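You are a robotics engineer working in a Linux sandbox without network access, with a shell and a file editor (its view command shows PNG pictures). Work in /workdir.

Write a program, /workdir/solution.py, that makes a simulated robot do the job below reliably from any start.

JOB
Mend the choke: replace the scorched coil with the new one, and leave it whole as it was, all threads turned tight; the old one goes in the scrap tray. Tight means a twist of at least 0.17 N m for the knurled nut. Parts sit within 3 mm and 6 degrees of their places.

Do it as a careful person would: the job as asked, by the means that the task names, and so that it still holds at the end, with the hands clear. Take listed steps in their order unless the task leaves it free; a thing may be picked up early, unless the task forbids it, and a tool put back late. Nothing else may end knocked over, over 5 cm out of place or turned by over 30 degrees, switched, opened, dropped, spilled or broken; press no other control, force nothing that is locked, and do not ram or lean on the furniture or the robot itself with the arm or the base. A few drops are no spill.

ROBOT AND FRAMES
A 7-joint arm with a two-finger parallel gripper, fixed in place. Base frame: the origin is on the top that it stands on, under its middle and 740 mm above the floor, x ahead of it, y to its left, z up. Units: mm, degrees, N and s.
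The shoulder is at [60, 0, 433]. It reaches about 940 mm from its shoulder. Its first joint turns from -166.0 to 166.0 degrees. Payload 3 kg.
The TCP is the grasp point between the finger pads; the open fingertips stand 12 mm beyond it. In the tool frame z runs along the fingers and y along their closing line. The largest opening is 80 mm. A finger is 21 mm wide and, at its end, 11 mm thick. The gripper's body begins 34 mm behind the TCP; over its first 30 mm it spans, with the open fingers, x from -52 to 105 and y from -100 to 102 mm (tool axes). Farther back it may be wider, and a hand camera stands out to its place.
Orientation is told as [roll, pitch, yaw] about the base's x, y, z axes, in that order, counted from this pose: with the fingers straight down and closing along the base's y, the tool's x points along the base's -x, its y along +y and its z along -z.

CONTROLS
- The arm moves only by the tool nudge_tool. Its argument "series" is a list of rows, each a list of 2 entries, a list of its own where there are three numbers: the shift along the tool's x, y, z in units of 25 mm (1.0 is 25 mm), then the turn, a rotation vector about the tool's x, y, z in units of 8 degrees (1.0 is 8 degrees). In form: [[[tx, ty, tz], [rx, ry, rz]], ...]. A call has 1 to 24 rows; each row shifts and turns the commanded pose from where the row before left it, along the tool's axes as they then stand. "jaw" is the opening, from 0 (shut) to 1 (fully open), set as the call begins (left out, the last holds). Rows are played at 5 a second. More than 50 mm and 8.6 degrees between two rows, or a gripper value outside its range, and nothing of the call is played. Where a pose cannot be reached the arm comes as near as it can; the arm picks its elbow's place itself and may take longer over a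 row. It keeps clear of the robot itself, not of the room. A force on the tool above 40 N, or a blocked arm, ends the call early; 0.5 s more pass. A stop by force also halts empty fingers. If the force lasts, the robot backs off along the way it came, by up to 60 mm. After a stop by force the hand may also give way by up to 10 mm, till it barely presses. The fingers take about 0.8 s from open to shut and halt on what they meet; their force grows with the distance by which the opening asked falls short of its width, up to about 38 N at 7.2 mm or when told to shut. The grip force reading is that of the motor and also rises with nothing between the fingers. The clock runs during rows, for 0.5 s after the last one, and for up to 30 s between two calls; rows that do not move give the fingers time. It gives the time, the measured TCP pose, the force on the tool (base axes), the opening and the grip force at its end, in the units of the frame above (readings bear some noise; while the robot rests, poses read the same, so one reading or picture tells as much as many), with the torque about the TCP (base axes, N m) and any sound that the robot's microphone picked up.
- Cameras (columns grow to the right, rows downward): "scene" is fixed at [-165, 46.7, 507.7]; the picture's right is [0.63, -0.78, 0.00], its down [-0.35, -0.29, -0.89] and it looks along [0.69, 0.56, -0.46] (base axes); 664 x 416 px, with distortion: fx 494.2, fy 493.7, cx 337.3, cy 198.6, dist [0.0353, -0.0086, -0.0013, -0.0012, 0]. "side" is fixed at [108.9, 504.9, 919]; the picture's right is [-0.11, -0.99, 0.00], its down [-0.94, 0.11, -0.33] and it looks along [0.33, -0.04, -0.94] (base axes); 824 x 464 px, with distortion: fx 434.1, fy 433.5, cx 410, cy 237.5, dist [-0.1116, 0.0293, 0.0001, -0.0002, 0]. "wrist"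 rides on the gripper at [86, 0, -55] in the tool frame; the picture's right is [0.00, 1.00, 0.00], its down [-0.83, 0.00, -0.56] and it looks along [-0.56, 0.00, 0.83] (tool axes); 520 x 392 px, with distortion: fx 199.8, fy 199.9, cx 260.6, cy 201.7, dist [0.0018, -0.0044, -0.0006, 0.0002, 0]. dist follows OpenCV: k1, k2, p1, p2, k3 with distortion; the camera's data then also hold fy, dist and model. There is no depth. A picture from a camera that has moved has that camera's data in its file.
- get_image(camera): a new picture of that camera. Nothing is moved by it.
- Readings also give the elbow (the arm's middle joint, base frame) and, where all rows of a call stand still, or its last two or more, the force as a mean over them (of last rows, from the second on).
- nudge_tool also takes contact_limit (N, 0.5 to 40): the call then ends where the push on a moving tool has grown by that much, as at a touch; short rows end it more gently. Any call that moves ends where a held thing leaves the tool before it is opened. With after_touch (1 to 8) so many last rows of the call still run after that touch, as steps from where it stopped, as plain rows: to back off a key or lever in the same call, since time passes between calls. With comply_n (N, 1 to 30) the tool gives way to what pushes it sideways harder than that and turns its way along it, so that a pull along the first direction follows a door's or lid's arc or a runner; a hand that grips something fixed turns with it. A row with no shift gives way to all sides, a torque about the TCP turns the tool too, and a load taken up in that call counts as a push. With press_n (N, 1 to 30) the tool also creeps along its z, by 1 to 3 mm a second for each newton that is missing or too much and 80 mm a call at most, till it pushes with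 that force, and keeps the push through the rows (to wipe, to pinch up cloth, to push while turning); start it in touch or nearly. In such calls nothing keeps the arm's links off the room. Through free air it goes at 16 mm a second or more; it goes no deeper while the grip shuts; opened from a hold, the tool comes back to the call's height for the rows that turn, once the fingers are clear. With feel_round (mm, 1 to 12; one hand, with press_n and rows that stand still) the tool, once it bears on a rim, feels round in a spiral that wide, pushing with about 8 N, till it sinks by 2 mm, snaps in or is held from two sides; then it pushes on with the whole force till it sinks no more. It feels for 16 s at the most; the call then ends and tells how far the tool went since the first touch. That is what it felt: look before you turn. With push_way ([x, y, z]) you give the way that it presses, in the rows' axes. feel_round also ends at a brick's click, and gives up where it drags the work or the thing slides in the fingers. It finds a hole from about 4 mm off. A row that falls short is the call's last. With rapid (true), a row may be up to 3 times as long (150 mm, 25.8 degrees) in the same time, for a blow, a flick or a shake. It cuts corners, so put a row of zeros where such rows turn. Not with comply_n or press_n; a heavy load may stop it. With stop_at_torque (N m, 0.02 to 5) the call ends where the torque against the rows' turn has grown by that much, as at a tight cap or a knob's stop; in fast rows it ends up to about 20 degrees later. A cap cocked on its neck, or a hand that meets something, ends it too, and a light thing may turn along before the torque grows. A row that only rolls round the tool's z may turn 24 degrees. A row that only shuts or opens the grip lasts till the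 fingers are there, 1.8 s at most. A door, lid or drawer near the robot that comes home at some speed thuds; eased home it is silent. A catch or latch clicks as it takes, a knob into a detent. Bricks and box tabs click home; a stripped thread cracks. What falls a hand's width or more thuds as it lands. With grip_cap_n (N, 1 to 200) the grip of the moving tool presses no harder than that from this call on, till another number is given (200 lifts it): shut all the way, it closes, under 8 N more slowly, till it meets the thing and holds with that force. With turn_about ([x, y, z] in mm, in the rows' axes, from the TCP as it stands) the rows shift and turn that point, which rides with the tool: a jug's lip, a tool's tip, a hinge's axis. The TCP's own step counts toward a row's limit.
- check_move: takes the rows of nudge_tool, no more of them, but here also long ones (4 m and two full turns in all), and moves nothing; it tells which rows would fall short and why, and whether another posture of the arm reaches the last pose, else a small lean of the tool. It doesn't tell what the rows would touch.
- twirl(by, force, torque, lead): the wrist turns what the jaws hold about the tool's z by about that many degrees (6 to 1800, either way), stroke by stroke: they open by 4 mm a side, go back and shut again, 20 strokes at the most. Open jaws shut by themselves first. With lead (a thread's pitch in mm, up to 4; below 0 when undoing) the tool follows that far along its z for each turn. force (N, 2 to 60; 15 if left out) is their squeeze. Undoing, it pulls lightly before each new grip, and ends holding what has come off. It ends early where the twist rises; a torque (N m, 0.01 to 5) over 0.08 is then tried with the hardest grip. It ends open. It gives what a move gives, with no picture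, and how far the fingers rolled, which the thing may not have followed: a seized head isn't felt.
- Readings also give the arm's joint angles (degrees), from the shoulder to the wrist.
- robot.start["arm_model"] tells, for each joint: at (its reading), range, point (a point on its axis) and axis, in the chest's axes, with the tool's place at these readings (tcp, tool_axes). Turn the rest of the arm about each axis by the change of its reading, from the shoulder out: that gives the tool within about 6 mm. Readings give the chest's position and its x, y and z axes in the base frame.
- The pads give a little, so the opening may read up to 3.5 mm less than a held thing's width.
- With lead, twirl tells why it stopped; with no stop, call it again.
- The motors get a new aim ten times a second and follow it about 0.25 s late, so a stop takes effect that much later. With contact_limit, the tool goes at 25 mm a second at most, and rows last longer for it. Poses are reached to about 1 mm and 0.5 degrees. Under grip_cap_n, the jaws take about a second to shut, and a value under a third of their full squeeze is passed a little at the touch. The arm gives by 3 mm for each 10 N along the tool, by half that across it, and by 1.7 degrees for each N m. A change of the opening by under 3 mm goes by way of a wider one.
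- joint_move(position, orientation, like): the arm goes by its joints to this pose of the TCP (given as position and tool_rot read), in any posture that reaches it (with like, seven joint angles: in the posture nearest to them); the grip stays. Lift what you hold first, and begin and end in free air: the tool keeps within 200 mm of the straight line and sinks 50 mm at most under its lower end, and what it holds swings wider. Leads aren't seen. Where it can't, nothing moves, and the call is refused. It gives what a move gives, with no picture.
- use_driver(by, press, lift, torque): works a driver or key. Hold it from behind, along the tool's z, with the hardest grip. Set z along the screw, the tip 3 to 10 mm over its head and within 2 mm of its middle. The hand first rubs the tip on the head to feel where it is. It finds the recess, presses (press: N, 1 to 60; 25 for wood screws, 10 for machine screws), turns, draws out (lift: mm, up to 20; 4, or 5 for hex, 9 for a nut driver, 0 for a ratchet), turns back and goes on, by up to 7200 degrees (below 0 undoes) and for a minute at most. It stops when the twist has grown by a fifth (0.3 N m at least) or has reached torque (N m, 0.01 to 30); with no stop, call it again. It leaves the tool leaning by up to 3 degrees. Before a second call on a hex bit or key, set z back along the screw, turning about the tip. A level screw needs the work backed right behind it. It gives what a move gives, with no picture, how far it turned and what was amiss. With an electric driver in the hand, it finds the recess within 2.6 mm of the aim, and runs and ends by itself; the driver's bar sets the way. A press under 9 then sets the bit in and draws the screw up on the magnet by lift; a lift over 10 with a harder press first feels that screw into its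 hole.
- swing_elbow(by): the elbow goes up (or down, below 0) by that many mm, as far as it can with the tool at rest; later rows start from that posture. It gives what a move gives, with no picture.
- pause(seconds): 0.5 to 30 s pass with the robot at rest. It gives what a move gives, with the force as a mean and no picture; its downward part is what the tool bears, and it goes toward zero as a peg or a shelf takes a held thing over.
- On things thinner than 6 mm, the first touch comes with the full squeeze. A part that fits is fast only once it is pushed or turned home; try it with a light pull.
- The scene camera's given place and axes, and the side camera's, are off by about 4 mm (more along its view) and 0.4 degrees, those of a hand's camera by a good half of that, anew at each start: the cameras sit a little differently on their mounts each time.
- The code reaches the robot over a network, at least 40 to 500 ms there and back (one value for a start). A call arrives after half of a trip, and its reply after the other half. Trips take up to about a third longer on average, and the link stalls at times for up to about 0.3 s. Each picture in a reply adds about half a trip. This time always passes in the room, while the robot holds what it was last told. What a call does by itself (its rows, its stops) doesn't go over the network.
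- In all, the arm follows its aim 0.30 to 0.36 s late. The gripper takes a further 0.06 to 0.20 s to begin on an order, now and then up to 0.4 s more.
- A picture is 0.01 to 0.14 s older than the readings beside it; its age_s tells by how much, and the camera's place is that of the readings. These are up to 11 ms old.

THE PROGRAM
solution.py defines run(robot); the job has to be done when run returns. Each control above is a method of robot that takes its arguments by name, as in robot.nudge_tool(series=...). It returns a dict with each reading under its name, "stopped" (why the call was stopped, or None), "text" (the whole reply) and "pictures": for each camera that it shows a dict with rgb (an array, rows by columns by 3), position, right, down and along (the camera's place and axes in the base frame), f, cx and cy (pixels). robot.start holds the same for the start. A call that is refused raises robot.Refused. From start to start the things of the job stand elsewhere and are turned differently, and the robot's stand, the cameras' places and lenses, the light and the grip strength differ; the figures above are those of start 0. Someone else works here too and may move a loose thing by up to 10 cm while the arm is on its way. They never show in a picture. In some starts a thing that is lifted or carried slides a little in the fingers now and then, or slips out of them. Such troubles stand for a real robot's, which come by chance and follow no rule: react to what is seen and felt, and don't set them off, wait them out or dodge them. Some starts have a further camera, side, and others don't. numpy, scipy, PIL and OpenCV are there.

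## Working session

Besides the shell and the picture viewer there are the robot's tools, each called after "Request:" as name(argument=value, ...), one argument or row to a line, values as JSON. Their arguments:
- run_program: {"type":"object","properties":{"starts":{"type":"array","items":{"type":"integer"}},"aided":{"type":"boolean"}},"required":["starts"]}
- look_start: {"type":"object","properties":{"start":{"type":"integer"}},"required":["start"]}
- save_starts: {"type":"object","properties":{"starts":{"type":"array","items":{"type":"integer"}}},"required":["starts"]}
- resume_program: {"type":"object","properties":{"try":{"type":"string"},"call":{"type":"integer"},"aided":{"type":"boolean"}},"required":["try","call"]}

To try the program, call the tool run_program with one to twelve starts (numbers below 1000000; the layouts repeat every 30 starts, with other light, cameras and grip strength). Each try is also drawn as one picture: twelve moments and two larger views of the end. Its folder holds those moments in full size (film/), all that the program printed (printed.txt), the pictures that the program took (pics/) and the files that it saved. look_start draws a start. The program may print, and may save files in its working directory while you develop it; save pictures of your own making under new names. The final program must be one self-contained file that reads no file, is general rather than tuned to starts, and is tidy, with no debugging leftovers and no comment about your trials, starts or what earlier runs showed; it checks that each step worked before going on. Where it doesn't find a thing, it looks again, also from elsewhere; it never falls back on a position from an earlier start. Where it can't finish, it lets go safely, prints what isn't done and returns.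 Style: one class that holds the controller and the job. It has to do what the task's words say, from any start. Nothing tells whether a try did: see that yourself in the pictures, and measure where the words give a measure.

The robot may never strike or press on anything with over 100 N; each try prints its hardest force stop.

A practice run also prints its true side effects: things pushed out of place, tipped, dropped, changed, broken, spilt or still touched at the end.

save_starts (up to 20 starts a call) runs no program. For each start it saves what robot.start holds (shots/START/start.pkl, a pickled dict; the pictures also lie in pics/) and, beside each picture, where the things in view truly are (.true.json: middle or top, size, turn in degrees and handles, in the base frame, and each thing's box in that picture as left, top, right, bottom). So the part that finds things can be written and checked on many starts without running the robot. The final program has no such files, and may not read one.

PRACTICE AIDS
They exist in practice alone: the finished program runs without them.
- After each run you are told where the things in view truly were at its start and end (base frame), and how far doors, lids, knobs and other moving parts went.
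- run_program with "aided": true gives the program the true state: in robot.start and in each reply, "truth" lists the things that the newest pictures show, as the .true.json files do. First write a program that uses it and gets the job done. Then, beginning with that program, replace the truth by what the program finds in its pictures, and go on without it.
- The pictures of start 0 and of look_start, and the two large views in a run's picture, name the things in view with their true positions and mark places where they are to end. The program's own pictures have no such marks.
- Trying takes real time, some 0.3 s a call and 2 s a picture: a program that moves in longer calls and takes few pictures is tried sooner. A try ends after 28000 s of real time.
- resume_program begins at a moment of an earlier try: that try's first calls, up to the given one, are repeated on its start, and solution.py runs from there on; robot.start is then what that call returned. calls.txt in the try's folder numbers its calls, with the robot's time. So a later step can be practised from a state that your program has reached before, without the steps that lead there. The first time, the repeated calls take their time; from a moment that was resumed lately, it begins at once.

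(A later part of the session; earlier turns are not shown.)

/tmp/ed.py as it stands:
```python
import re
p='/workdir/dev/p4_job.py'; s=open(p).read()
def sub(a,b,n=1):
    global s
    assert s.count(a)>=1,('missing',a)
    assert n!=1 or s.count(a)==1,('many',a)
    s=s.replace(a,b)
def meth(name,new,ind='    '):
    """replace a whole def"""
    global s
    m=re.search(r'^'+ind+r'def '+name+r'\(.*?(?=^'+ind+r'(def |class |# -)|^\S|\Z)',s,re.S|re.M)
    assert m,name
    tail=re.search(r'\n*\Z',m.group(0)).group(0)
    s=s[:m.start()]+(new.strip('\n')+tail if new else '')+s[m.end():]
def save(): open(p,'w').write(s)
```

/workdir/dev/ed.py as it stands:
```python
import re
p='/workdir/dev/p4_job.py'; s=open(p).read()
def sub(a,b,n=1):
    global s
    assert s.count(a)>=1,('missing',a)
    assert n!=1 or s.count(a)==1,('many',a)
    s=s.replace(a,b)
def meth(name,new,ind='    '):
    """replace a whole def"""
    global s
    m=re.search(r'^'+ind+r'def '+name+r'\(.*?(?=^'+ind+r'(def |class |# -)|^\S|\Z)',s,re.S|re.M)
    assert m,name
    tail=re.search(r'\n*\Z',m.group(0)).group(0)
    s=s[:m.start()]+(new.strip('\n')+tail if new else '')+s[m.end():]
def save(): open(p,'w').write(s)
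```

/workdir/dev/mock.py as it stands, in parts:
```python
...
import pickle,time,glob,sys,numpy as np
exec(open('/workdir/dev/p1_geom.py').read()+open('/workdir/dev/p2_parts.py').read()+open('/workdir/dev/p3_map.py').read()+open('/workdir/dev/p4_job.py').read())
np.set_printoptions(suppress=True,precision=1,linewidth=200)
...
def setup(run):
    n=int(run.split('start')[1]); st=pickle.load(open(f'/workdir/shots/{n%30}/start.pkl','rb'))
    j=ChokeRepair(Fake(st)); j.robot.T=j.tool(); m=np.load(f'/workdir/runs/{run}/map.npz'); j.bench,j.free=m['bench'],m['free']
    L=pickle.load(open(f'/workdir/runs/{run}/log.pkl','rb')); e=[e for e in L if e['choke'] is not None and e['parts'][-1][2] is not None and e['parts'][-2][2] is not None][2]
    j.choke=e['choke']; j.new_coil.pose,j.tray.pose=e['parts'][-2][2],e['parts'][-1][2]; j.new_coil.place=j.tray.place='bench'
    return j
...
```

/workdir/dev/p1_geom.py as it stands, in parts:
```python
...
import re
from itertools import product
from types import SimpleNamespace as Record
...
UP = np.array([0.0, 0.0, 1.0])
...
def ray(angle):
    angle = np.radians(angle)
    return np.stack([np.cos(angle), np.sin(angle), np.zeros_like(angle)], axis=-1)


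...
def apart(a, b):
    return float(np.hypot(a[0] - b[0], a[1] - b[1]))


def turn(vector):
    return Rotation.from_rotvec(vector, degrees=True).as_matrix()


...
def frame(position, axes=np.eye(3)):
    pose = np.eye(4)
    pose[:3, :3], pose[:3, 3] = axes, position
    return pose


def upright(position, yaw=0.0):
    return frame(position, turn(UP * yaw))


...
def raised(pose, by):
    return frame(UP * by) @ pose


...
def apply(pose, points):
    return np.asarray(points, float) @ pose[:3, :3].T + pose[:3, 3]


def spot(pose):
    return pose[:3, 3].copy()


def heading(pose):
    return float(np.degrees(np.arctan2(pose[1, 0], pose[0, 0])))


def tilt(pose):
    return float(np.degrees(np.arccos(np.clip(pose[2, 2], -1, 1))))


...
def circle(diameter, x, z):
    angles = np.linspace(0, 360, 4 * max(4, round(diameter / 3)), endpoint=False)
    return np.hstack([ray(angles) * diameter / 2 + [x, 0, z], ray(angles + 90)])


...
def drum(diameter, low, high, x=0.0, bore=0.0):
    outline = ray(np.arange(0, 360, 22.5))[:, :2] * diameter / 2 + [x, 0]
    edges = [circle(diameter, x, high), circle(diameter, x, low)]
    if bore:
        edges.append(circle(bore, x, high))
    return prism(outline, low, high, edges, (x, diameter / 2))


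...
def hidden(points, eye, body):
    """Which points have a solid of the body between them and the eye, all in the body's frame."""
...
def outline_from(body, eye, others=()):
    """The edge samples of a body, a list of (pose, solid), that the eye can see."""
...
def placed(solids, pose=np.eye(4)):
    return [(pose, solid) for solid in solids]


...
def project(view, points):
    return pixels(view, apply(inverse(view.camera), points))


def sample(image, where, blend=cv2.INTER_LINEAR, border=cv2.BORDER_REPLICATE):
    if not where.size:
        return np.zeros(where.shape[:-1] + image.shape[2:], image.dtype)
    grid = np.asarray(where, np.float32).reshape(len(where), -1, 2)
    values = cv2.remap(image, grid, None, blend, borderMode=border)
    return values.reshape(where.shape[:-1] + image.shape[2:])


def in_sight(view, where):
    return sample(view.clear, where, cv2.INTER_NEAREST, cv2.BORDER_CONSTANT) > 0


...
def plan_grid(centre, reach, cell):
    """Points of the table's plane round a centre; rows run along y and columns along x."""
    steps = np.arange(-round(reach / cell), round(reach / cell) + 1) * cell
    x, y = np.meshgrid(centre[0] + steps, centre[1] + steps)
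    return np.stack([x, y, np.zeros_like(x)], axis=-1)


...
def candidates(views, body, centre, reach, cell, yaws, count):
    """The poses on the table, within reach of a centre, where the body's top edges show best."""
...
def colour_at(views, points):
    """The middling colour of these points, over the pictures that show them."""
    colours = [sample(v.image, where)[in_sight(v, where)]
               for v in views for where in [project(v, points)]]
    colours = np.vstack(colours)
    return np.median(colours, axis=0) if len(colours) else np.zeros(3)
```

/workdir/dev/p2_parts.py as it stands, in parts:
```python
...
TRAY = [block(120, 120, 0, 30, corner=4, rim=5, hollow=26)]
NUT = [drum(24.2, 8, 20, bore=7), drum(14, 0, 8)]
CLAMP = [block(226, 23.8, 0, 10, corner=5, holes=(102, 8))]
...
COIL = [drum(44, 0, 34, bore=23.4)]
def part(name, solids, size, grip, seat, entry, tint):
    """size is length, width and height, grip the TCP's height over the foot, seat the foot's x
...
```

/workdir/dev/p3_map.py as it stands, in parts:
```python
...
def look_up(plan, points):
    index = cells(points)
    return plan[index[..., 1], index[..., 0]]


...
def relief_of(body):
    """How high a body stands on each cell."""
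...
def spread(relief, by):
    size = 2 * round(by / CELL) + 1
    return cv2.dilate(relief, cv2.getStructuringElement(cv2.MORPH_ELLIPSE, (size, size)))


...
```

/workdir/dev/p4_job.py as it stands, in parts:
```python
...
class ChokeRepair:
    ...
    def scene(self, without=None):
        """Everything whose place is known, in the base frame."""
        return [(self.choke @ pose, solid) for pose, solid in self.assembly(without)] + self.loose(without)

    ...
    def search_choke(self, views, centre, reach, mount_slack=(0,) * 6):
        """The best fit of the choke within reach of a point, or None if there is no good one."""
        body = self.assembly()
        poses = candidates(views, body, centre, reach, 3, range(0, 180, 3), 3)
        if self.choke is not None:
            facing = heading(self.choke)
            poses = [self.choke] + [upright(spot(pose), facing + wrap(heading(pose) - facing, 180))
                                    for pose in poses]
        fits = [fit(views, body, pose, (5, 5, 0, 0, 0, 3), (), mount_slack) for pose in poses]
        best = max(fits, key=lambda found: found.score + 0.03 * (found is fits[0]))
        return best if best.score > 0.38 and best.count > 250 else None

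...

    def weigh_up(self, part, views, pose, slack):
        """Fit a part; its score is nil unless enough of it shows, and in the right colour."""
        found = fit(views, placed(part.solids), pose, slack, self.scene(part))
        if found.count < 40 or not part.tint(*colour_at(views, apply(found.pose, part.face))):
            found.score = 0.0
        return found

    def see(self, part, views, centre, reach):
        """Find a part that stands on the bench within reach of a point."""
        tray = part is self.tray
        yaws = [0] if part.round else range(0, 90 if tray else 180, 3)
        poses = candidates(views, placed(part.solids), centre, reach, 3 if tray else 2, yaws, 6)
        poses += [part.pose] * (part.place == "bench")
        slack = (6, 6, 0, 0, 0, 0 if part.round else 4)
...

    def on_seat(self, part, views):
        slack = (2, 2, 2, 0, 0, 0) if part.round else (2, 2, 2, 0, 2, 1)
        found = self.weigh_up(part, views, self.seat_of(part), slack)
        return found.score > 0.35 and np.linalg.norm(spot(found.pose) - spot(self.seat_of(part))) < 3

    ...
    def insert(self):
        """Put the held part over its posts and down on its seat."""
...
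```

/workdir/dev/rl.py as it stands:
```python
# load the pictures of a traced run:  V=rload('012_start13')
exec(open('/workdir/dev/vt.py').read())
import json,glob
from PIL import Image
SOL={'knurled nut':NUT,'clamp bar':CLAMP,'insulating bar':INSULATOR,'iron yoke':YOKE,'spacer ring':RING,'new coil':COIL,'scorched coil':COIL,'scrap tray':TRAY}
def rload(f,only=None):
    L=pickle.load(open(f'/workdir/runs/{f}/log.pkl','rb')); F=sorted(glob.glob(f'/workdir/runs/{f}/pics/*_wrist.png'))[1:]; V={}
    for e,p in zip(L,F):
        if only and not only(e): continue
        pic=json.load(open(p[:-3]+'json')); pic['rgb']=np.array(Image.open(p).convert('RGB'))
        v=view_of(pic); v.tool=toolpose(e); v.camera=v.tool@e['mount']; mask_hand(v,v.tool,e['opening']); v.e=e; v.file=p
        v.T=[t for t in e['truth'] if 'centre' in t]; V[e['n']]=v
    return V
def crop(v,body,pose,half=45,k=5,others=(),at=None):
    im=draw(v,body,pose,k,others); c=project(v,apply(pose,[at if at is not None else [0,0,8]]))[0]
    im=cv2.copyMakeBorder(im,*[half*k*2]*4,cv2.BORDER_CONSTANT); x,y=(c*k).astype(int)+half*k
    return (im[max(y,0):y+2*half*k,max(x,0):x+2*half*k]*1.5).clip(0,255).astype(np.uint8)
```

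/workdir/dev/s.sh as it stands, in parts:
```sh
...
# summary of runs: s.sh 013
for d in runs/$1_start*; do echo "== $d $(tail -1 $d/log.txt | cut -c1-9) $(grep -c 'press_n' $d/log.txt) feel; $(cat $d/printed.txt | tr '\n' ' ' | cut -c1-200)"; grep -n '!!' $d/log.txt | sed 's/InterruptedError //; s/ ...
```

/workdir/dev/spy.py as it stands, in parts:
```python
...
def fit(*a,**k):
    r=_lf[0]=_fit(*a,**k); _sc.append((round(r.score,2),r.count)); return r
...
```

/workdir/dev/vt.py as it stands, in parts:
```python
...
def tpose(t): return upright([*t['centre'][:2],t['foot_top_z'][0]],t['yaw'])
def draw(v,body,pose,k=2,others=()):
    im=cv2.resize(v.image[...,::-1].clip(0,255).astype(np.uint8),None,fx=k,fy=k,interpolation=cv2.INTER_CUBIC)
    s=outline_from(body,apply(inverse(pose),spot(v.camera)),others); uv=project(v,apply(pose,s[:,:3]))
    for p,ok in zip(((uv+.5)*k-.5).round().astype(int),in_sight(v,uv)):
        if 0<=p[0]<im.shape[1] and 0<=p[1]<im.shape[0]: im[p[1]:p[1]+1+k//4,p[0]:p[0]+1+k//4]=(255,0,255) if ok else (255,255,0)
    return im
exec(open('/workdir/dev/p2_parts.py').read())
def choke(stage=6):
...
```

```bash
cd /workdir && cat > /tmp/t1.py <<'E'
exec(open('/workdir/dev/rl.py').read())
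V=rload('019_start16',lambda e:e['n']<14)
vs=list(V.values())
for t in vs[2].T: print(t['name'],t['centre'],t['yaw'])
body=choke()
poses=candidates(vs,body,[469,287,0],400,3,range(0,180,3),3)
ims=[]
for p in poses:
    for ms in [(2,2,3,.2,.2,.2)]:
        f=fit(vs,body,p,(5,5,0,0,0,3),(),ms); print(spot(p),heading(p),spot(f.pose),heading(f.pose),f.score,f.count,f.mount)
        print([ (round(x.score,2),x.count) for v in vs for x in [fit([v],body,f.pose,(5,5,0,0,0,3))]])
f=fit(vs,body,poses[0],(5,5,0,0,0,3),(),ms)
cv2.imwrite('/tmp/a.png',np.vstack([np.hstack([draw(v,body,f.pose,2) for v in vs[i:i+2]]) for i in (0,2)]))
E
python3 /tmp/t1.py
```

```text
choke core [644.0, 508.0, 57.0] -124.0
red choke coil [678.0, 558.0, 39.0] -124.0
spacer ring [678.0, 558.0, 62.0] -124.0
new coil [431.0, 401.0, 17.0] 175.0
spacer ring [644.0, 508.0, 62.0] -124.0
blue choke coil [610.0, 458.0, 39.0] -124.0
spacer ring [610.0, 458.0, 62.0] -124.0
iron yoke [644.0, 508.0, 74.0] -124.0
insulating bar [644.0, 508.0, 86.0] -124.0
clamp bar [644.0, 508.0, 96.0] -124.0
knurled nut [702.0, 592.0, 111.0] -124.0
knurled nut [587.0, 424.0, 111.0] -124.0
scorched coil [644.0, 508.0, 39.0] -124.0
scrap tray [375.0, 219.0, 15.0] -163.0
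[733. 233.   0.] 66.0 [730.08 236.03   0.  ] 65.39860287667341 0.31337944036989823 3121 [-1.11 -3.47 -0.77 -0.2   0.11  0.14]
[(0.31, 1376), (0.3, 1372), (0.35, 335), (0.52, 34)]
[739. 248.   0.] 66.0 [728.04 244.16   0.  ] 65.63199602495172 0.3021413384445486 3169 [ 2.86 -5.07  6.48 -0.19 -0.16 -0.2 ]
[(0.32, 1375), (0.3, 1374), (0.34, 366), (0.48, 22)]
[745. 260.   0.] 66.0 [744.87 265.46   0.  ] 65.3453803205352 0.29745418569187143 3243 [ 1.44 -2.65 -2.86 -0.14  0.02  0.05]
[(0.3, 1404), (0.28, 1370), (0.34, 465), (0.0, 0)]
```

View /tmp/a.png

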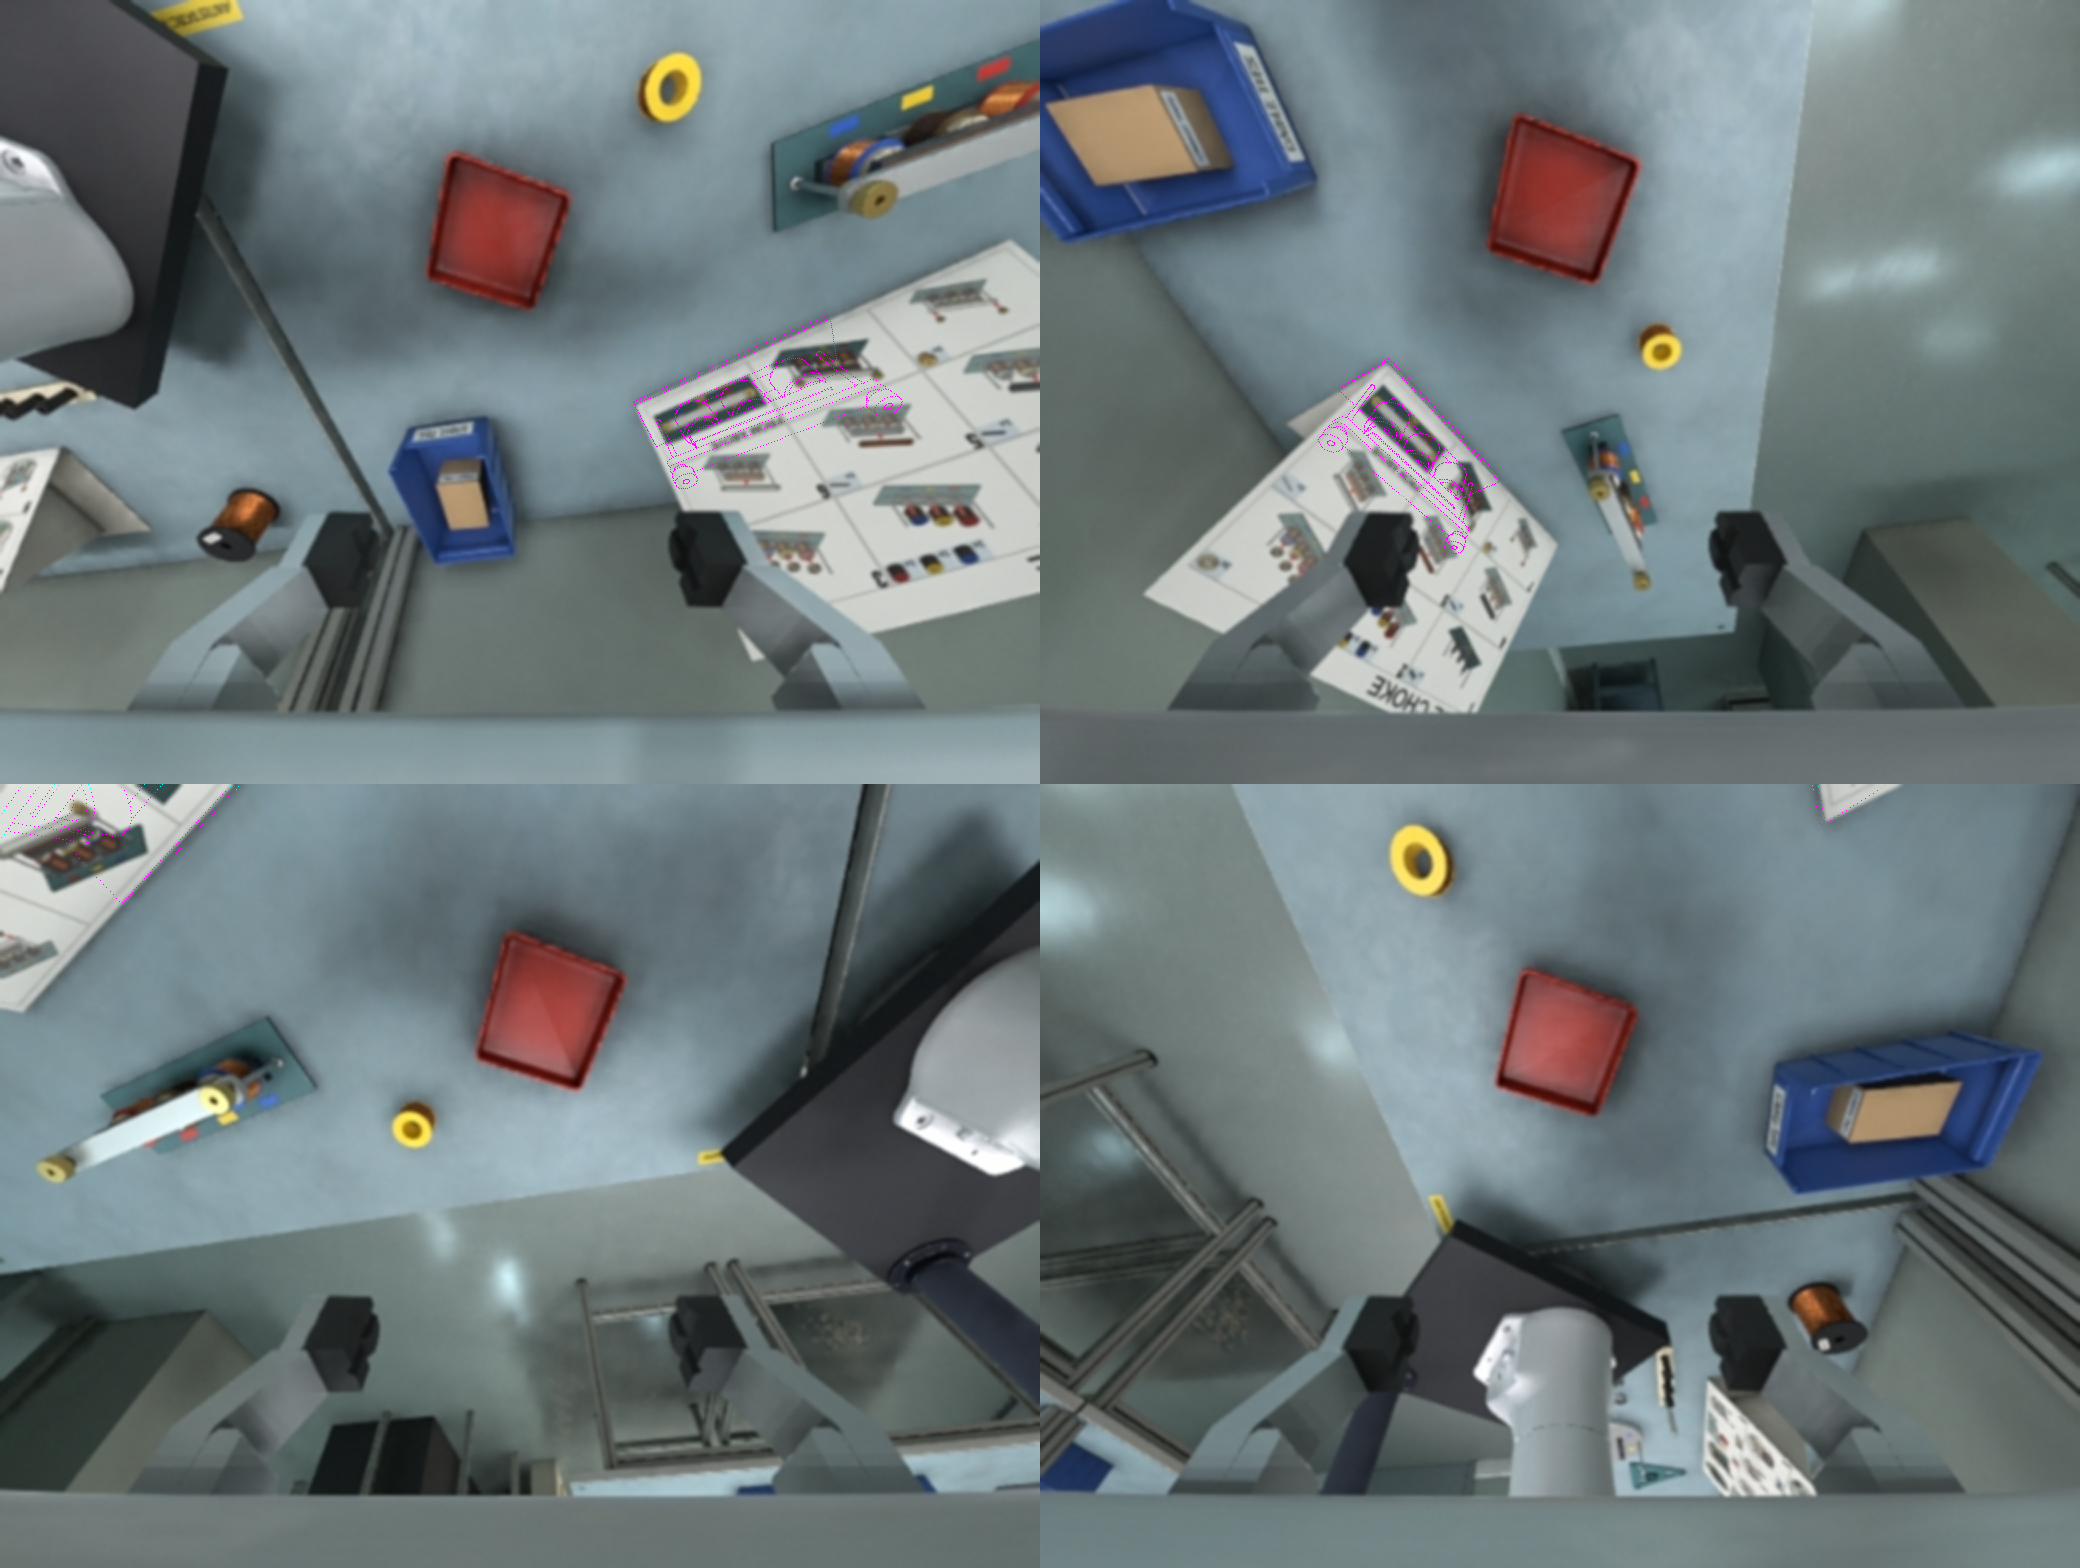

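```bash
cd /workdir && cat > /tmp/t2.py <<'E'
exec(open('/workdir/dev/rl.py').read())
import os
_em=edge_maps
def mk(k,s):
    def em(views,grid):
        m=_em(views,grid)
        return np.array([x-k*cv2.GaussianBlur(x,(0,0),s) for x in m])
    return em
def mk2(k,s):
    def em(views,grid):
        m=_em(views,grid)
        return m/(1+k*cv2.GaussianBlur(m.sum(0),(0,0),s))
    return em
body=choke()
for r in sorted(glob.glob('runs/019_*')):
    r=os.path.basename(r)
    V=rload(r,lambda e:e['n']<16); vs=list(V.values())[:4]
    t=[t for v in vs for t in v.T if t['name']=='choke core']
    if not t: print(r,'no choke'); continue
    t=t[0]; c=spot(vs[0].tool); c=(c-[60,0,0])*500/410+[60,0,0]
    out=[]
    for em in (_em,mk(1,3),mk(1,6),mk2(2,5)):
        edge_maps=em
        P=candidates(vs,body,c,400,3,range(0,180,3),12)
        out.append([i for i,p in enumerate(P) if apart(spot(p),t['centre'])<8][:1])
    f=fit(vs,body,tpose(t),(5,5,0,0,0,3),(),(2,2,3,.2,.2,.2))
    print(r,out,round(f.score,2),f.count,flush=True)
E
python3 /tmp/t2.py
```

```text
019_start11 [[0], [0], [0], [0]] 0.64 3807
019_start12 [[0], [0], [0], [0]] 0.75 3640
019_start14 [[0], [0], [0], [0]] 0.57 3469
019_start15 [[0], [0], [0], [0]] 0.73 3319
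019_start16 [[3], [0], [1], [1]] 0.64 3253
019_start17 [[0], [0], [0], [0]] 0.55 3927
019_start19 [[0], [0], [0], [0]] 0.58 4453
019_start20 [[0], [0], [0], [0]] 0.66 3400
019_start6 [[0], [0], [0], [0]] 0.7 3468
019_start9 [[0], [2], [0], [0]] 0.57 3385
```

```bash
cd /workdir && grep -n -B2 "slipped" runs/01[2-9]*/log.txt | sed 's/\[ */[/g; s/  */ /g; s/runs\///; s/\/log.txt//' | cut -c1-260 | head -70
```

```text
013_start10-108- #66 138s n1 [617.2 348.3 143.3] 234.0 e [0.6 0.1 -0.2] [0. -0.1 0.1] F [0.4 0.5 -0.8] T0.00 op 23.3 j3 7 
013_start10-109- #67 141s n23 [541. 304.6 143. ] 164.2 e [130.7 74.3 -0.5] [-0.1 -0.1 119.2] F [-0.2 0.8 0.5] T0.03 op 0.0 j3 -6 STOP stopped in row 11: the held thing left the tool; the commanded pose is now the measured one heard: thud stopped in row 11: the
013_start10:110: !! InterruptedError the knurled nut slipped out of the fingers
--
013_start10-195- #127 278s n2 [609.7 449.7 142.7] 94.3 e [0.9 -0.3 1.2] [0. -0.3 -0.1] F [-0.6 -0.5 -0.3] T0.02 op 20.9 j3 -20 
013_start10-196- #128 281s n6 [441.7 531.5 142.7] 60.1 e [1.5 1.2 1.2] [0. -0.1 0.1] F [-0.2 -0.4 0.6] T-0.02 op 0.1 j3 -25 STOP stopped in row 6: the held thing left the tool; the commanded pose is now the measured one stopped in row 6: the held thing left th
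013_start10:197: !! InterruptedError the insulating bar slipped out of the fingers
--
013_start3-488- = True [-0.1 0. 15.5] [0. 0.1 0. ] raw [-0.9 0.1 15.4] ERR [-0. 0.6 -0. ] yaw -45.0 tilt 0 [(0.76, 56)]
013_start3-489- #324 726s n2 [440.7 540.3 35.3] 90.0 e [0.6 -0.3 -0.2] [0. 0.1 0. ] F [-0.1 0. 0.2] T-0.01 op 0.0 j3 -16 
013_start3:490: !! InterruptedError the knurled nut slipped out of the fingers
--
013_start6-146- #92 182s n1 [596.2 279.3 142.9] 229.5 e [-0.8 0.2 -0.6] [0.1 0.1 0.2] F [0. 0.8 -0.6] T0.03 op 23.6 j3 7 
013_start6-147- #93 188s n28 [526.6 366.7 142.2] 63.6 e [26.4 -33.3 -1.3] [0.2 0. 63.6] F [-0.1 -0.2 0.1] T-0.01 op 0.1 j3 -24 STOP stopped in row 22: the held thing left the tool; the commanded pose is now the measured one heard: thud stopped in row 22: the h
013_start6:148: !! InterruptedError the knurled nut slipped out of the fingers
--
013_start6-316- > insert
013_start6-317- #212 428s n4 [323.5 340.3 163.9] 165.2 e [-0.8 -0.7 -0.1] [0.1 -0. 0.2] F [0. 0.1 0.7] T0.01 op 0.0 j3 -7 STOP stopped in row 4: the held thing left the tool; the commanded pose is now the measured one heard: thud stopped in row 4: the held thi
013_start6:318: !! InterruptedError the new coil slipped out of the fingers
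--
013_start7-200- #140 308s n2 [669.1 -39.7 163.5] 185.2 e [0.4 -0.6 -0.5] [0.2 0. -0.1] F [-0.6 0.8 -2.2] T-0.02 op 42.6 j3 16 
013_start7-201- #141 310s n14 [473.8 -87.2 165.6] 170.2 e [256.8 61. 1.6] [-13.7 -20.9 19.9] F [0.4 -0.8 0.1] T0.02 op 0.0 j3 13 STOP stopped in row 8: the held thing left the tool; the commanded pose is now the measured one stopped in row 8: the held thing le
013_start7:202: !! InterruptedError the scorched coil slipped out of the fingers
```

```bash
cd /workdir && cp dev/p1_geom.py /tmp/p1_old.py && python3 - <<'E'
exec(open('dev/ed.py').read())
p='/workdir/dev/p1_geom.py'; s=open(p).read()
meth('edge_maps','''
def edge_maps(views, grid, ways):
    """How plainly the pictures show an edge of each direction at each point of a level grid.
    Busy areas count for less."""
    maps = np.zeros((len(ways),) + grid.shape[:2], np.float32)
    looks = np.zeros(grid.shape[:2], np.float32)
    for view in views:
        where = project(view, grid)
        flat, seen = sample(view.image, where), in_sight(view, where)
        level = cv2.blur(flat.mean(2), (3, 3)) + 25
        dx, dy = (cv2.Sobel(flat, cv2.CV_32F, *order, scale=1 / 8) / level[..., None]
                  for order in ((1, 0), (0, 1)))
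        xx, xy, yy = (dx * dx).sum(2), (dx * dy).sum(2), (dy * dy).sum(2)
        sight = np.float32(grid - spot(view.camera))
        for index, way in enumerate(np.float32(ways)):
            x, y = (way[i] - way[2] * sight[..., i] / sight[..., 2] for i in (0, 1))
            share = (y * y * xx - 2 * x * y * xy + x * x * yy) / (x * x + y * y + 0.001)
            share = (share / (xx + yy + 0.002)) ** 3
            maps[index] += (cv2.GaussianBlur(share, (0, 0), 0.7) - 0.7 * cv2.blur(share, (15, 15))) * seen
        looks += seen
    return maps / (looks + 0.3)
''','')
meth('candidates','''
def candidates(views, body, attitudes, centre, reach, cell, count, heights=(0,), allowed=None):
    """The poses within reach of a centre where the edges of a body's upper side show best.  Each
    attitude is tried at each height, where allowed(pose, points) does not rule it out."""
    slanted = any(tilt(attitude) > 30 for attitude in attitudes)
    ways = np.vstack([ray(np.arange(0, 180, 22.5)), 0.8 * ray(np.arange(0, 360 * slanted, 30)) + 0.6 * UP])
    outlines = []
    for attitude in attitudes:
        samples = outline_from([(attitude @ pose, solid) for pose, solid in body], UP * 1e5)
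        samples = samples[np.abs(samples[:, 5]) < 0.8]
        outlines.append(samples[::1 + len(samples) // 120])
    rim = int(max(np.abs(samples[:, :2]).max() for samples in outlines) / cell) + 2
    grid = plan_grid(centre, reach + rim * cell, cell)
    inner, size = grid[rim:-rim, rim:-rim], len(grid) - 2 * rim
    maps_at = cache(lambda level: edge_maps(views, grid + UP * level * cell, ways))
    found = []
    for (attitude, samples), height in product(zip(attitudes, outlines), heights):
        score = np.zeros((size, size), np.float32)
        if allowed:
            score[~allowed(raised(attitude, height), inner)] = -np.inf
        shifts = ((samples[:, :3] + UP * height) / cell).round().astype(int) + [rim, rim, 0]
        if score.max() == 0:
            for (x, y, z), way in zip(shifts.tolist(), np.abs(samples[:, 3:] @ ways.T).argmax(1)):
                score += maps_at(z)[way, y:y + size, x:x + size]
        for _ in range(3):
            y, x = np.unravel_index(score.argmax(), score.shape)
            found.append((score[y, x] / len(samples), frame(inner[y, x] + UP * height) @ attitude))
            cv2.circle(score, (int(x), int(y)), int(15 / cell), -np.inf, -1)
    poses = []
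    for score, pose in sorted(found, key=lambda entry: -entry[0]):
        if len(poses) == count or np.isinf(score):
            break
        if all(np.linalg.norm(spot(pose) - spot(other)) > 12 or pose[:3, 2] @ other[:3, 2] < 0.85
               for other in poses):
            poses.append(pose)
    return poses
''','')
sub('from itertools import product','from functools import cache\nfrom itertools import product')
sub('''        edges.append(circle(bore, x, high))
''','''        edges += [circle(bore, x, high), circle(bore, x, low)]
''')
save()
p='/workdir/dev/p2_parts.py'; s=open(p).read()
sub("drum(14, 0, 8)]","drum(14, 0, 8, bore=7)]")
save()
E
python3 --version
cat > /tmp/t2.py <<'E'
exec(open('/workdir/dev/rl.py').read())
import os
body=choke()
for r in sorted(glob.glob('runs/019_*')):
    r=os.path.basename(r)
    V=rload(r,lambda e:e['n']<16); vs=list(V.values())[:4]
    c=spot(vs[0].tool); c=(c-[60,0,0])*500/410+[60,0,0]; out=[]
    for name,b,yaws,cell in (('choke core',body,range(0,180,3),3),('scrap tray',placed(TRAY),range(0,90,3),3),('new coil',placed(COIL),[0],2)):
        t=[t for v in vs for t in v.T if t['name']==name][0]; t0=time.time()
        P=candidates(vs,b,[upright(UP*0,y) for y in yaws],c,400,cell,12)
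        out.append(([i for i,p in enumerate(P) if apart(spot(p),t['centre'])<8][:1],round(time.time()-t0,1)))
    print(r,out,flush=True)
E
python3 /tmp/t2.py
```

```text
Python 3.13.15
019_start11 [([0], 10.5), ([0], 1.1), ([0], 1.5)]
019_start12 [([0], 9.7), ([0], 1.1), ([0], 1.5)]
019_start14 [([0], 10.0), ([0], 0.9), ([0], 1.9)]
019_start15 [([0], 9.0), ([0], 1.0), ([0], 1.4)]
019_start16 [([0], 7.2), ([0], 0.7), ([0], 1.0)]
019_start17 [([0], 6.7), ([0], 0.6), ([0], 0.9)]
019_start19 [([0], 7.3), ([0], 0.8), ([0], 1.0)]
019_start20 [([0], 7.7), ([0], 0.6), ([0], 0.9)]
019_start6 [([0], 7.3), ([0], 0.6), ([0], 0.9)]
019_start9 [([0], 7.5), ([0], 1.0), ([0], 1.3)]
```

```bash
cd /workdir && python3 - <<'E'
exec(open('dev/ed.py').read())
p='/workdir/dev/p1_geom.py'; s=open(p).read()
meth('candidates','''
def candidates(views, body, attitudes, centre, reach, cell, count, heights=(0,), allowed=None):
    """The poses within reach of a centre where the edges of a body's upper side show best.  An
    attitude is a pose about the origin and the yaws to try it with.  Each is tried at each
    height, where allowed(pose, shifts) does not rule it out."""
    outlines = []
    for rest, yaws in attitudes:
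        samples = outline_from([(rest @ pose, solid) for pose, solid in body], UP * 1e5)
        samples = samples[np.abs(samples[:, 5]) < 0.8]
        samples = samples[::1 + len(samples) // 120]
        for spin in (upright(UP * 0, yaw) for yaw in yaws):
            outlines.append((spin @ rest, apply(spin, samples[:, :3]), apply(spin, samples[:, 3:])))
    ways = ray(np.arange(0, 180, 22.5))
    if any(np.abs(tangents[:, 2]).max() > 0.4 for _, _, tangents in outlines):
        ways = np.vstack([ways, 0.8 * ray(np.arange(0, 360, 30)) + 0.6 * UP])
    rim = int(max(np.abs(points[:, :2]).max() for _, points, _ in outlines) / cell) + 2
    grid = plan_grid(centre, reach + rim * cell, cell)
    inner, size = grid[rim:-rim, rim:-rim], len(grid) - 2 * rim
    maps_at = cache(lambda level: edge_maps(views, grid + UP * level * cell, ways))
    found = []
    for (rest, points, tangents), height in product(outlines, heights):
        score = np.zeros((size, size), np.float32)
        if allowed:
            score[~allowed(raised(rest, height), inner)] = -np.inf
        if score.max() == 0:
            shifts = ((points + UP * height) / cell).round().astype(int) + [rim, rim, 0]
            for (x, y, z), way in zip(shifts.tolist(), np.abs(tangents @ ways.T).argmax(1)):
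                score += maps_at(z)[way, y:y + size, x:x + size]
            for _ in range(max(3, count // len(outlines))):
                y, x = np.unravel_index(score.argmax(), score.shape)
                found.append((score[y, x] / len(points), frame(inner[y, x] + UP * height) @ rest))
                cv2.circle(score, (int(x), int(y)), int(12 / cell), -np.inf, -1)
    poses = []
    for score, pose in sorted(found, key=lambda entry: -entry[0])[:2000]:
        if len(poses) < count and score > 0 and all(
                np.linalg.norm(spot(pose) - spot(other)) > 12 or pose[:3, 2] @ other[:3, 2] < 0.85
                for other in poses):
            poses.append(pose)
    return poses
''','')
save()
E
cat > dev/loc.py <<'E'
# offline test of locate on the drop runs
exec(open('/workdir/dev/mock.py').read())
import json,os
from PIL import Image
sys.path.insert(0,'/workdir/dev'); from mont import mont,lab
_src=open('/workdir/dev/vt.py').read(); exec(_src[_src.index('DOWN=np'):_src.index("exec(open('/workdir/dev/p2")])
_src=open('/workdir/dev/rl.py').read(); exec(_src[_src.index('def rload'):])
def state(run,e):
    j=setup(run); j.choke=e['choke']; j.mount=e['mount']
    for p,(n,pl,po,off) in zip(j.parts,e['parts']): p.name,p.place,p.pose,p.off=n,pl,po,off
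    return j
def cases(run):
    V=rload(run,lambda e:'lost' in e); out={}
    for v in V.values(): out.setdefault(v.e['lost'],[]).append(v)
    for i,vs in out.items():
        j=state(run,vs[0].e); yield j,j.parts[i],vs
def judge(part,pose,vs):
    names=[part.name] if 'coil' not in part.name else ['new coil','scorched coil']
    T=[t for v in vs for t in v.T if t['name'] in names]
    if not T: return 'unseen',False
    c=apply(pose,[0,0,part.height/2]); t=min(T,key=lambda t:np.linalg.norm(c-t['centre']))
    tl=t['tilt'] if part.threaded else min(t['tilt'],180-t['tilt']); my=tilt(pose) if part.threaded else min(tilt(pose),180-tilt(pose))
    ok=np.linalg.norm(c-t['centre'])<3.5 and abs(tl-my)<12
    return f"err {c-t['centre']} tilt {my:.0f}/{tl} z {t['centre'][2]:.0f}",ok
E
```

```text
(no output)
```

```bash
cd /workdir && python3 - <<'E'
exec(open('dev/ed.py').read())
sub("poses = candidates(views, body, centre, reach, 3, range(0, 180, 3), 3)",
    "poses = candidates(views, body, [(np.eye(4), range(0, 180, 3))], centre, reach, 3, 2 + reach // 100)")
sub('''    def on_seat(self, part, views):''','''    def locate(self, part, views, centre, reach):
        """The likeliest fit of a part that may have come to rest in any way and on anything."""
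        relief = relief_of(self.scene(part))
        support = spread(relief, part.length / 2)

        def allowed(pose, shifts):
            lowest, waist = apply(pose, part.points)[:, 2].min(), apply(pose, part.waist)[2]
            return (look_up(relief, shifts) < waist) & (look_up(support, shifts) > lowest - 3)

        poses = candidates(views, placed(part.solids), attitudes(part), centre, reach, 2, 30,
                           range(0, 116, 4), allowed)
        slack = (4, 4, 4, 10, 10, 0) if part.round else (4, 4, 4, 10, 3, 3)
        fits = [self.weigh_up(part, views, pose, slack) for pose in poses]
        return fits

    def on_seat(self, part, views):''')
save()
s=open('dev/p2_parts.py').read()
s+='''

def attitudes(part):
    """The ways a part may come to rest, with its waist over the origin, and the yaws that differ."""
    if part.round:
        leans = [([0, pitch, 0], range(0, 360, 20) if pitch % 180 else [0])
                 for pitch in range(0, 181 if part.threaded else 91, 18)]
    else:
        leans = [([roll, 0, 0], range(0, 180, 3)) for roll in (0, 22, 90, -22)]
        leans += [([0, pitch, 0], range(0, 360, 3)) for pitch in (5, 12, 22)]
    poses = [(frame(UP * 0, turn(lean)) @ frame(-part.waist), yaws) for lean, yaws in leans]
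    return [(raised(pose, -apply(pose, part.points)[:, 2].min()), yaws) for pose, yaws in poses]
'''
open('dev/p2_parts.py','w').write(s)
E
cat > /tmp/t3.py <<'E'
exec(open('/workdir/dev/loc.py').read())
for run in sys.argv[1:]:
    for j,part,vs in cases(run):
        t0=time.time(); F=j.locate(part,vs,spot(part.pose),150); t0=time.time()-t0
        R=[(f.score,i,*judge(part,f.pose,vs),f.count) for i,f in enumerate(F)]; R.sort(key=lambda r:-r[0])
        good=[r for r in R if r[3]][:1]; bad=[r for r in R if not r[3]][:1]
        print(run[4:],part.name[:10],f'{t0:.0f}s','OK ' if R and R[0][3] else 'BAD',*[f'| {r[0]:.2f} n{r[4]} #{r[1]} {r[2]}' for r in good+bad],flush=True)
E
export OMP_NUM_THREADS=1; (python3 /tmp/t3.py 019_start6 019_start9 019_start11 019_start12 019_start14 > /tmp/o1 2>&1 &) ; timeout 560 python3 /tmp/t3.py 019_start15 019_start17 019_start19 019_start20 > /tmp/o2 2>&1; cat /tmp/o1 /tmp/o2 | sed 's/\[ */[/g; s/  */ /g'
```

```text
start6 knurled nu 39s BAD | 0.80 n72 #18 err [-246.3 28.3 1.3] tilt 66/90 z 13
Traceback (most recent call last):
 File "/tmp/t3.py", line 3, in <module>
 for j,part,vs in cases(run):
 ~~~~~^^^^^
 File "<string>", line 16, in cases
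 File "<string>", line 9, in state
 File "<string>", line 15, in setup
 File "<string>", line 748, in __init__
 File "<string>", line 423, in nut_on
TypeError: 'types.SimpleNamespace' object is not callable
start15 knurled nu 42s BAD | 0.65 n42 #14 err [-71.1 49.5 0.3] tilt 86/90 z 17
Traceback (most recent call last):
 File "/tmp/t3.py", line 3, in <module>
 for j,part,vs in cases(run):
 ~~~~~^^^^^
 File "<string>", line 16, in cases
 File "<string>", line 9, in state
 File "<string>", line 15, in setup
 File "<string>", line 748, in __init__
 File "<string>", line 423, in nut_on
TypeError: 'types.SimpleNamespace' object is not callable
```

```bash
cd /workdir && python3 - <<'E'
exec(open('dev/ed.py').read())
sub('''        support = spread(relief, part.length / 2)

        def allowed(pose, shifts):
            lowest, waist = apply(pose, part.points)[:, 2].min(), apply(pose, part.waist)[2]
            return (look_up(relief, shifts) < waist) & (look_up(support, shifts) > lowest - 3)

        poses = candidates(views, placed(part.solids), attitudes(part), centre, reach, 2, 30,
                           range(0, 116, 4), allowed)
''','''        limits = np.dstack([relief - part.width / 2, spread(relief, part.length / 2) + 3])
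        poses = candidates(views, placed(part.solids), attitudes(part), centre, reach, 2, 30, limits)
''')
save()
p='/workdir/dev/p1_geom.py'; s=open(p).read()
sub("count, heights=(0,), allowed=None):","count, limits=None):")
sub('''Each is tried at each
    height, where allowed(pose, shifts) does not rule it out."""''','''limits is a plan of the least and
    the greatest height of the body's foot; without it, the body stands on the bench."""''')
sub('''    found = []
    for (rest, points, tangents), height in product(outlines, heights):
        score = np.zeros((size, size), np.float32)
        if allowed:
            score[~allowed(raised(rest, height), inner)] = -np.inf
        if score.max() == 0:
            shifts = ((points + UP * height) / cell).round().astype(int) + [rim, rim, 0]
            for (x, y, z), way in zip(shifts.tolist(), np.abs(tangents @ ways.T).argmax(1)):
                score += maps_at(z)[way, y:y + size, x:x + size]
            for _ in range(max(3, count // len(outlines))):
                y, x = np.unravel_index(score.argmax(), score.shape)
                found.append((score[y, x] / len(points), frame(inner[y, x] + UP * height) @ rest))
                cv2.circle(score, (int(x), int(y)), int(12 / cell), -np.inf, -1)
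''','''    span = np.zeros(inner.shape[:2] + (2,)) if limits is None else look_up(limits, inner)
    found = []
    for height in range(0, int(span.max()) + 1, 4):
        allowed = (span[..., 0] <= height) & (height <= span[..., 1])
        left, top, columns, rows = cv2.boundingRect(allowed.astype(np.uint8))
        for rest, points, tangents in outlines * bool(rows):
            score = np.where(allowed, 0, np.float32(-np.inf))[top:top + rows, left:left + columns].copy()
            shifts = ((points + UP * height) / cell).round().astype(int) + [rim + left, rim + top, 0]
            for (x, y, z), way in zip(shifts.tolist(), np.abs(tangents @ ways.T).argmax(1)):
                score += maps_at(z)[way, y:y + rows, x:x + columns]
            for _ in range(max(3, count // len(outlines))):
                _, best, _, (x, y) = cv2.minMaxLoc(score)
                found.append((best / len(points), frame(inner[top + y, left + x] + UP * height) @ rest))
                cv2.circle(score, (x, y), int(12 / cell), -np.inf, -1)
''')
sub("    inner, size = grid[rim:-rim, rim:-rim], len(grid) - 2 * rim\n","    inner = grid[rim:-rim, rim:-rim]\n")
save()
E
cat > /tmp/t3.py <<'E'
exec(open('/workdir/dev/loc.py').read())
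for run in sys.argv[1:]:
    ims=[]
    for j,pt,vs in cases(run):
        t0=time.time(); F=j.locate(pt,vs,spot(pt.pose),150); t0=time.time()-t0
        R=[(f.score,i,*judge(pt,f.pose,vs),f.count) for i,f in enumerate(F)]; R.sort(key=lambda r:-r[0])
        good=[r for r in R if r[3]][:1]; bad=[r for r in R if not r[3]][:1]
        print(run[4:],pt.name[:10],f'{t0:.0f}s','OK ' if R and R[0][3] else 'BAD',*[f'| {r[0]:.2f} n{r[4]} #{r[1]} {r[2]}' for r in good+bad],flush=True)
        pickle.dump([(f.pose,f.score,f.count) for f in F],open(f'/tmp/F_{run}_{vs[0].e["lost"]}.pkl','wb'))
E
export OMP_NUM_THREADS=1; (python3 /tmp/t3.py 019_start6 019_start9 019_start11 019_start12 019_start14 > /tmp/o1 2>&1 &) ; timeout 570 python3 /tmp/t3.py 019_start15 019_start17 019_start19 019_start20 > /tmp/o2 2>&1; cat /tmp/o1 /tmp/o2 | sed 's/\[ */[/g; s/  */ /g'
```

```text
start6 knurled nu 21s BAD | 0.80 n72 #18 err [-246.3 28.3 1.3] tilt 66/90 z 13
start6 knurled nu 22s OK | 0.67 n404 #0 err [0.3 0.1 -1.7] tilt 130/131 z 24 | 0.57 n284 #6 err [6.2 -1.5 -6.7] tilt 50/131 z 24
start6 clamp bar 103s OK | 0.78 n1068 #0 err [0.3 -0.1 -1.9] tilt 1/0 z 5 | 0.66 n1067 #2 err [5.6 5.1 -2. ] tilt 2/0 z 5
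start6 insulating 72s OK | 0.83 n798 #7 err [-0.2 0.4 -1.2] tilt 0/0 z 5 | 0.67 n619 #26 err [-15.5 -25.8 -1. ] tilt 0/0 z 5
start6 iron yoke 99s BAD | 0.46 n458 #18 err [94.1 -0.5 -35. ] tilt 87/66 z 42
start6 spacer rin 23s OK | 0.79 n377 #0 err [-0.3 0.2 -2.3] tilt 1/0 z 6 | 0.76 n46 #3 err [2.8 0.3 -9.3] tilt 24/0 z 62
start6 scorched c 23s OK | 0.81 n544 #0 err [0.2 0.2 -1.4] tilt 12/11 z 21 | 0.45 n566 #15 err [-3.1 -3.5 0. ] tilt 17/11 z 21
start6 new coil 13s OK | 0.82 n571 #1 err [0.1 -0.1 -1.8] tilt 1/0 z 17 | 0.64 n537 #11 err [0.4 -1.7 -3.9] tilt 4/0 z 17
start9 knurled nu 21s OK | 0.64 n436 #1 err [0.5 -0.1 -1. ] tilt 179/180 z 10 | 0.60 n293 #4 err [1.7 -2.3 -9.6] tilt 14/180 z 10
start9 knurled nu 26s OK | 0.68 n446 #1 err [-0.1 0.3 -0.9] tilt 180/180 z 10 | 0.66 n293 #0 err [-0.1 0.3 -9.3] tilt 0/180 z 10
start9 clamp bar 126s OK | 0.81 n1052 #0 err [0. 0.3 -0.6] tilt 11/12 z 10 | 0.70 n1048 #1 err [1.8 -7. -0.8] tilt 11/12 z 10
start15 knurled nu 21s BAD | 0.65 n42 #13 err [-71.1 49.5 0.3] tilt 86/90 z 17
start15 knurled nu 23s OK | 0.78 n436 #0 err [0. 0.4 -0.6] tilt 144/143 z 15 | 0.69 n295 #1 err [-2.9 3.6 -7.3] tilt 33/143 z 15
start15 clamp bar 110s OK | 0.79 n956 #0 err [-0.1 0. -1.8] tilt 0/0 z 5 | 0.68 n946 #3 err [4.7 5.4 -2. ] tilt 0/0 z 5
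start15 insulating 84s OK | 0.83 n753 #5 err [-0.3 0.2 -1.4] tilt 0/0 z 5 | 0.62 n745 #3 err [9.4 7.6 -1.6] tilt 0/0 z 5
start15 iron yoke 102s OK | 0.75 n818 #0 err [-0.1 0.7 -1.8] tilt 22/24 z 12 | 0.59 n764 #18 err [-15.4 -8.6 -1.9] tilt 22/24 z 12
start15 spacer rin 20s OK | 0.87 n181 #2 err [0.1 -0.2 -1.2] tilt 0/0 z 62 | 0.51 n293 #19 err [52.2 -26.7 -43.9] tilt 53/0 z 62
start15 scorched c 23s OK | 0.76 n565 #10 err [0.2 -0.1 -2.2] tilt 33/35 z 32 | 0.59 n230 #25 err [3.8 -165.7 5.9] tilt 42/0 z 17
start15 new coil 27s OK | 0.87 n545 #8 err [-0.1 0.2 -1.7] tilt 18/18 z 23 | 0.52 n527 #6 err [-2.4 1.4 -4.1] tilt 7/18 z 23
start17 knurled nu 27s BAD | 0.63 n96 #1 err [-69.5 -76.9 -108.7] tilt 98/0 z 111
start17 knurled nu 22s OK | 0.58 n340 #27 err [0.1 -0.1 -0.9] tilt 96/93 z 20 | 0.53 n41 #26 err [-5.6 -41.8 -18.8] tilt 78/93 z 20
```

```bash
cd /workdir && pkill -f t3.py; python3 - <<'E'
exec(open('dev/ed.py').read())
meth('weigh_up','''
    def weigh_up(self, part, views, pose, slack):
        """Fit a part; its score is nil unless enough of it shows, in the right colour, and clear
        of the bench and of the other things."""
        others = [(place, solid) for place, solid in self.scene(part) if not solid.hollow]
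        found = fit(views, placed(part.solids), pose, slack, others)
        inner = apply(found.pose, part.face - 4 * UP)
        sunk = apply(found.pose, part.points)[:, 2].min() < -4.5 or (
            part is not self.tray and hidden(inner, inner + 0.01 * UP, others).mean() > 0.3)
        if sunk or found.count < 40 or not part.tint(*colour_at(views, apply(found.pose, part.face))):
            found.score = 0.0
        return found
''')
sub("centre, reach, 2, 30, limits)","centre, reach, 2.5, 30, limits)")
save()
p='/workdir/dev/p1_geom.py'; s=open(p).read()
sub("len(samples) // 120]","len(samples) // 80]")
sub("int(span.max()) + 1, 4)","int(span.max()) + 1, 5)")
save()
E
sed -i 's/R=\[(f.score,i/R=[(f.score*f.count\/(f.count+100),i/' /tmp/t3.py
export OMP_NUM_THREADS=1; (python3 /tmp/t3.py 019_start6 019_start9 019_start11 019_start12 019_start14 > /tmp/o1 2>&1 &) ; python3 /tmp/t3.py 019_start15 019_start17 019_start19 019_start20 > /tmp/o2 2>&1; while pgrep -f t3.py >/dev/null; do sleep 3; done; cat /tmp/o1 /tmp/o2 | sed 's/\[ */[/g; s/  */ /g'
```

```text
Still running in the background as job /tmp/bash_jobs.1000/a8affa8ad231 (pid 5185).
```

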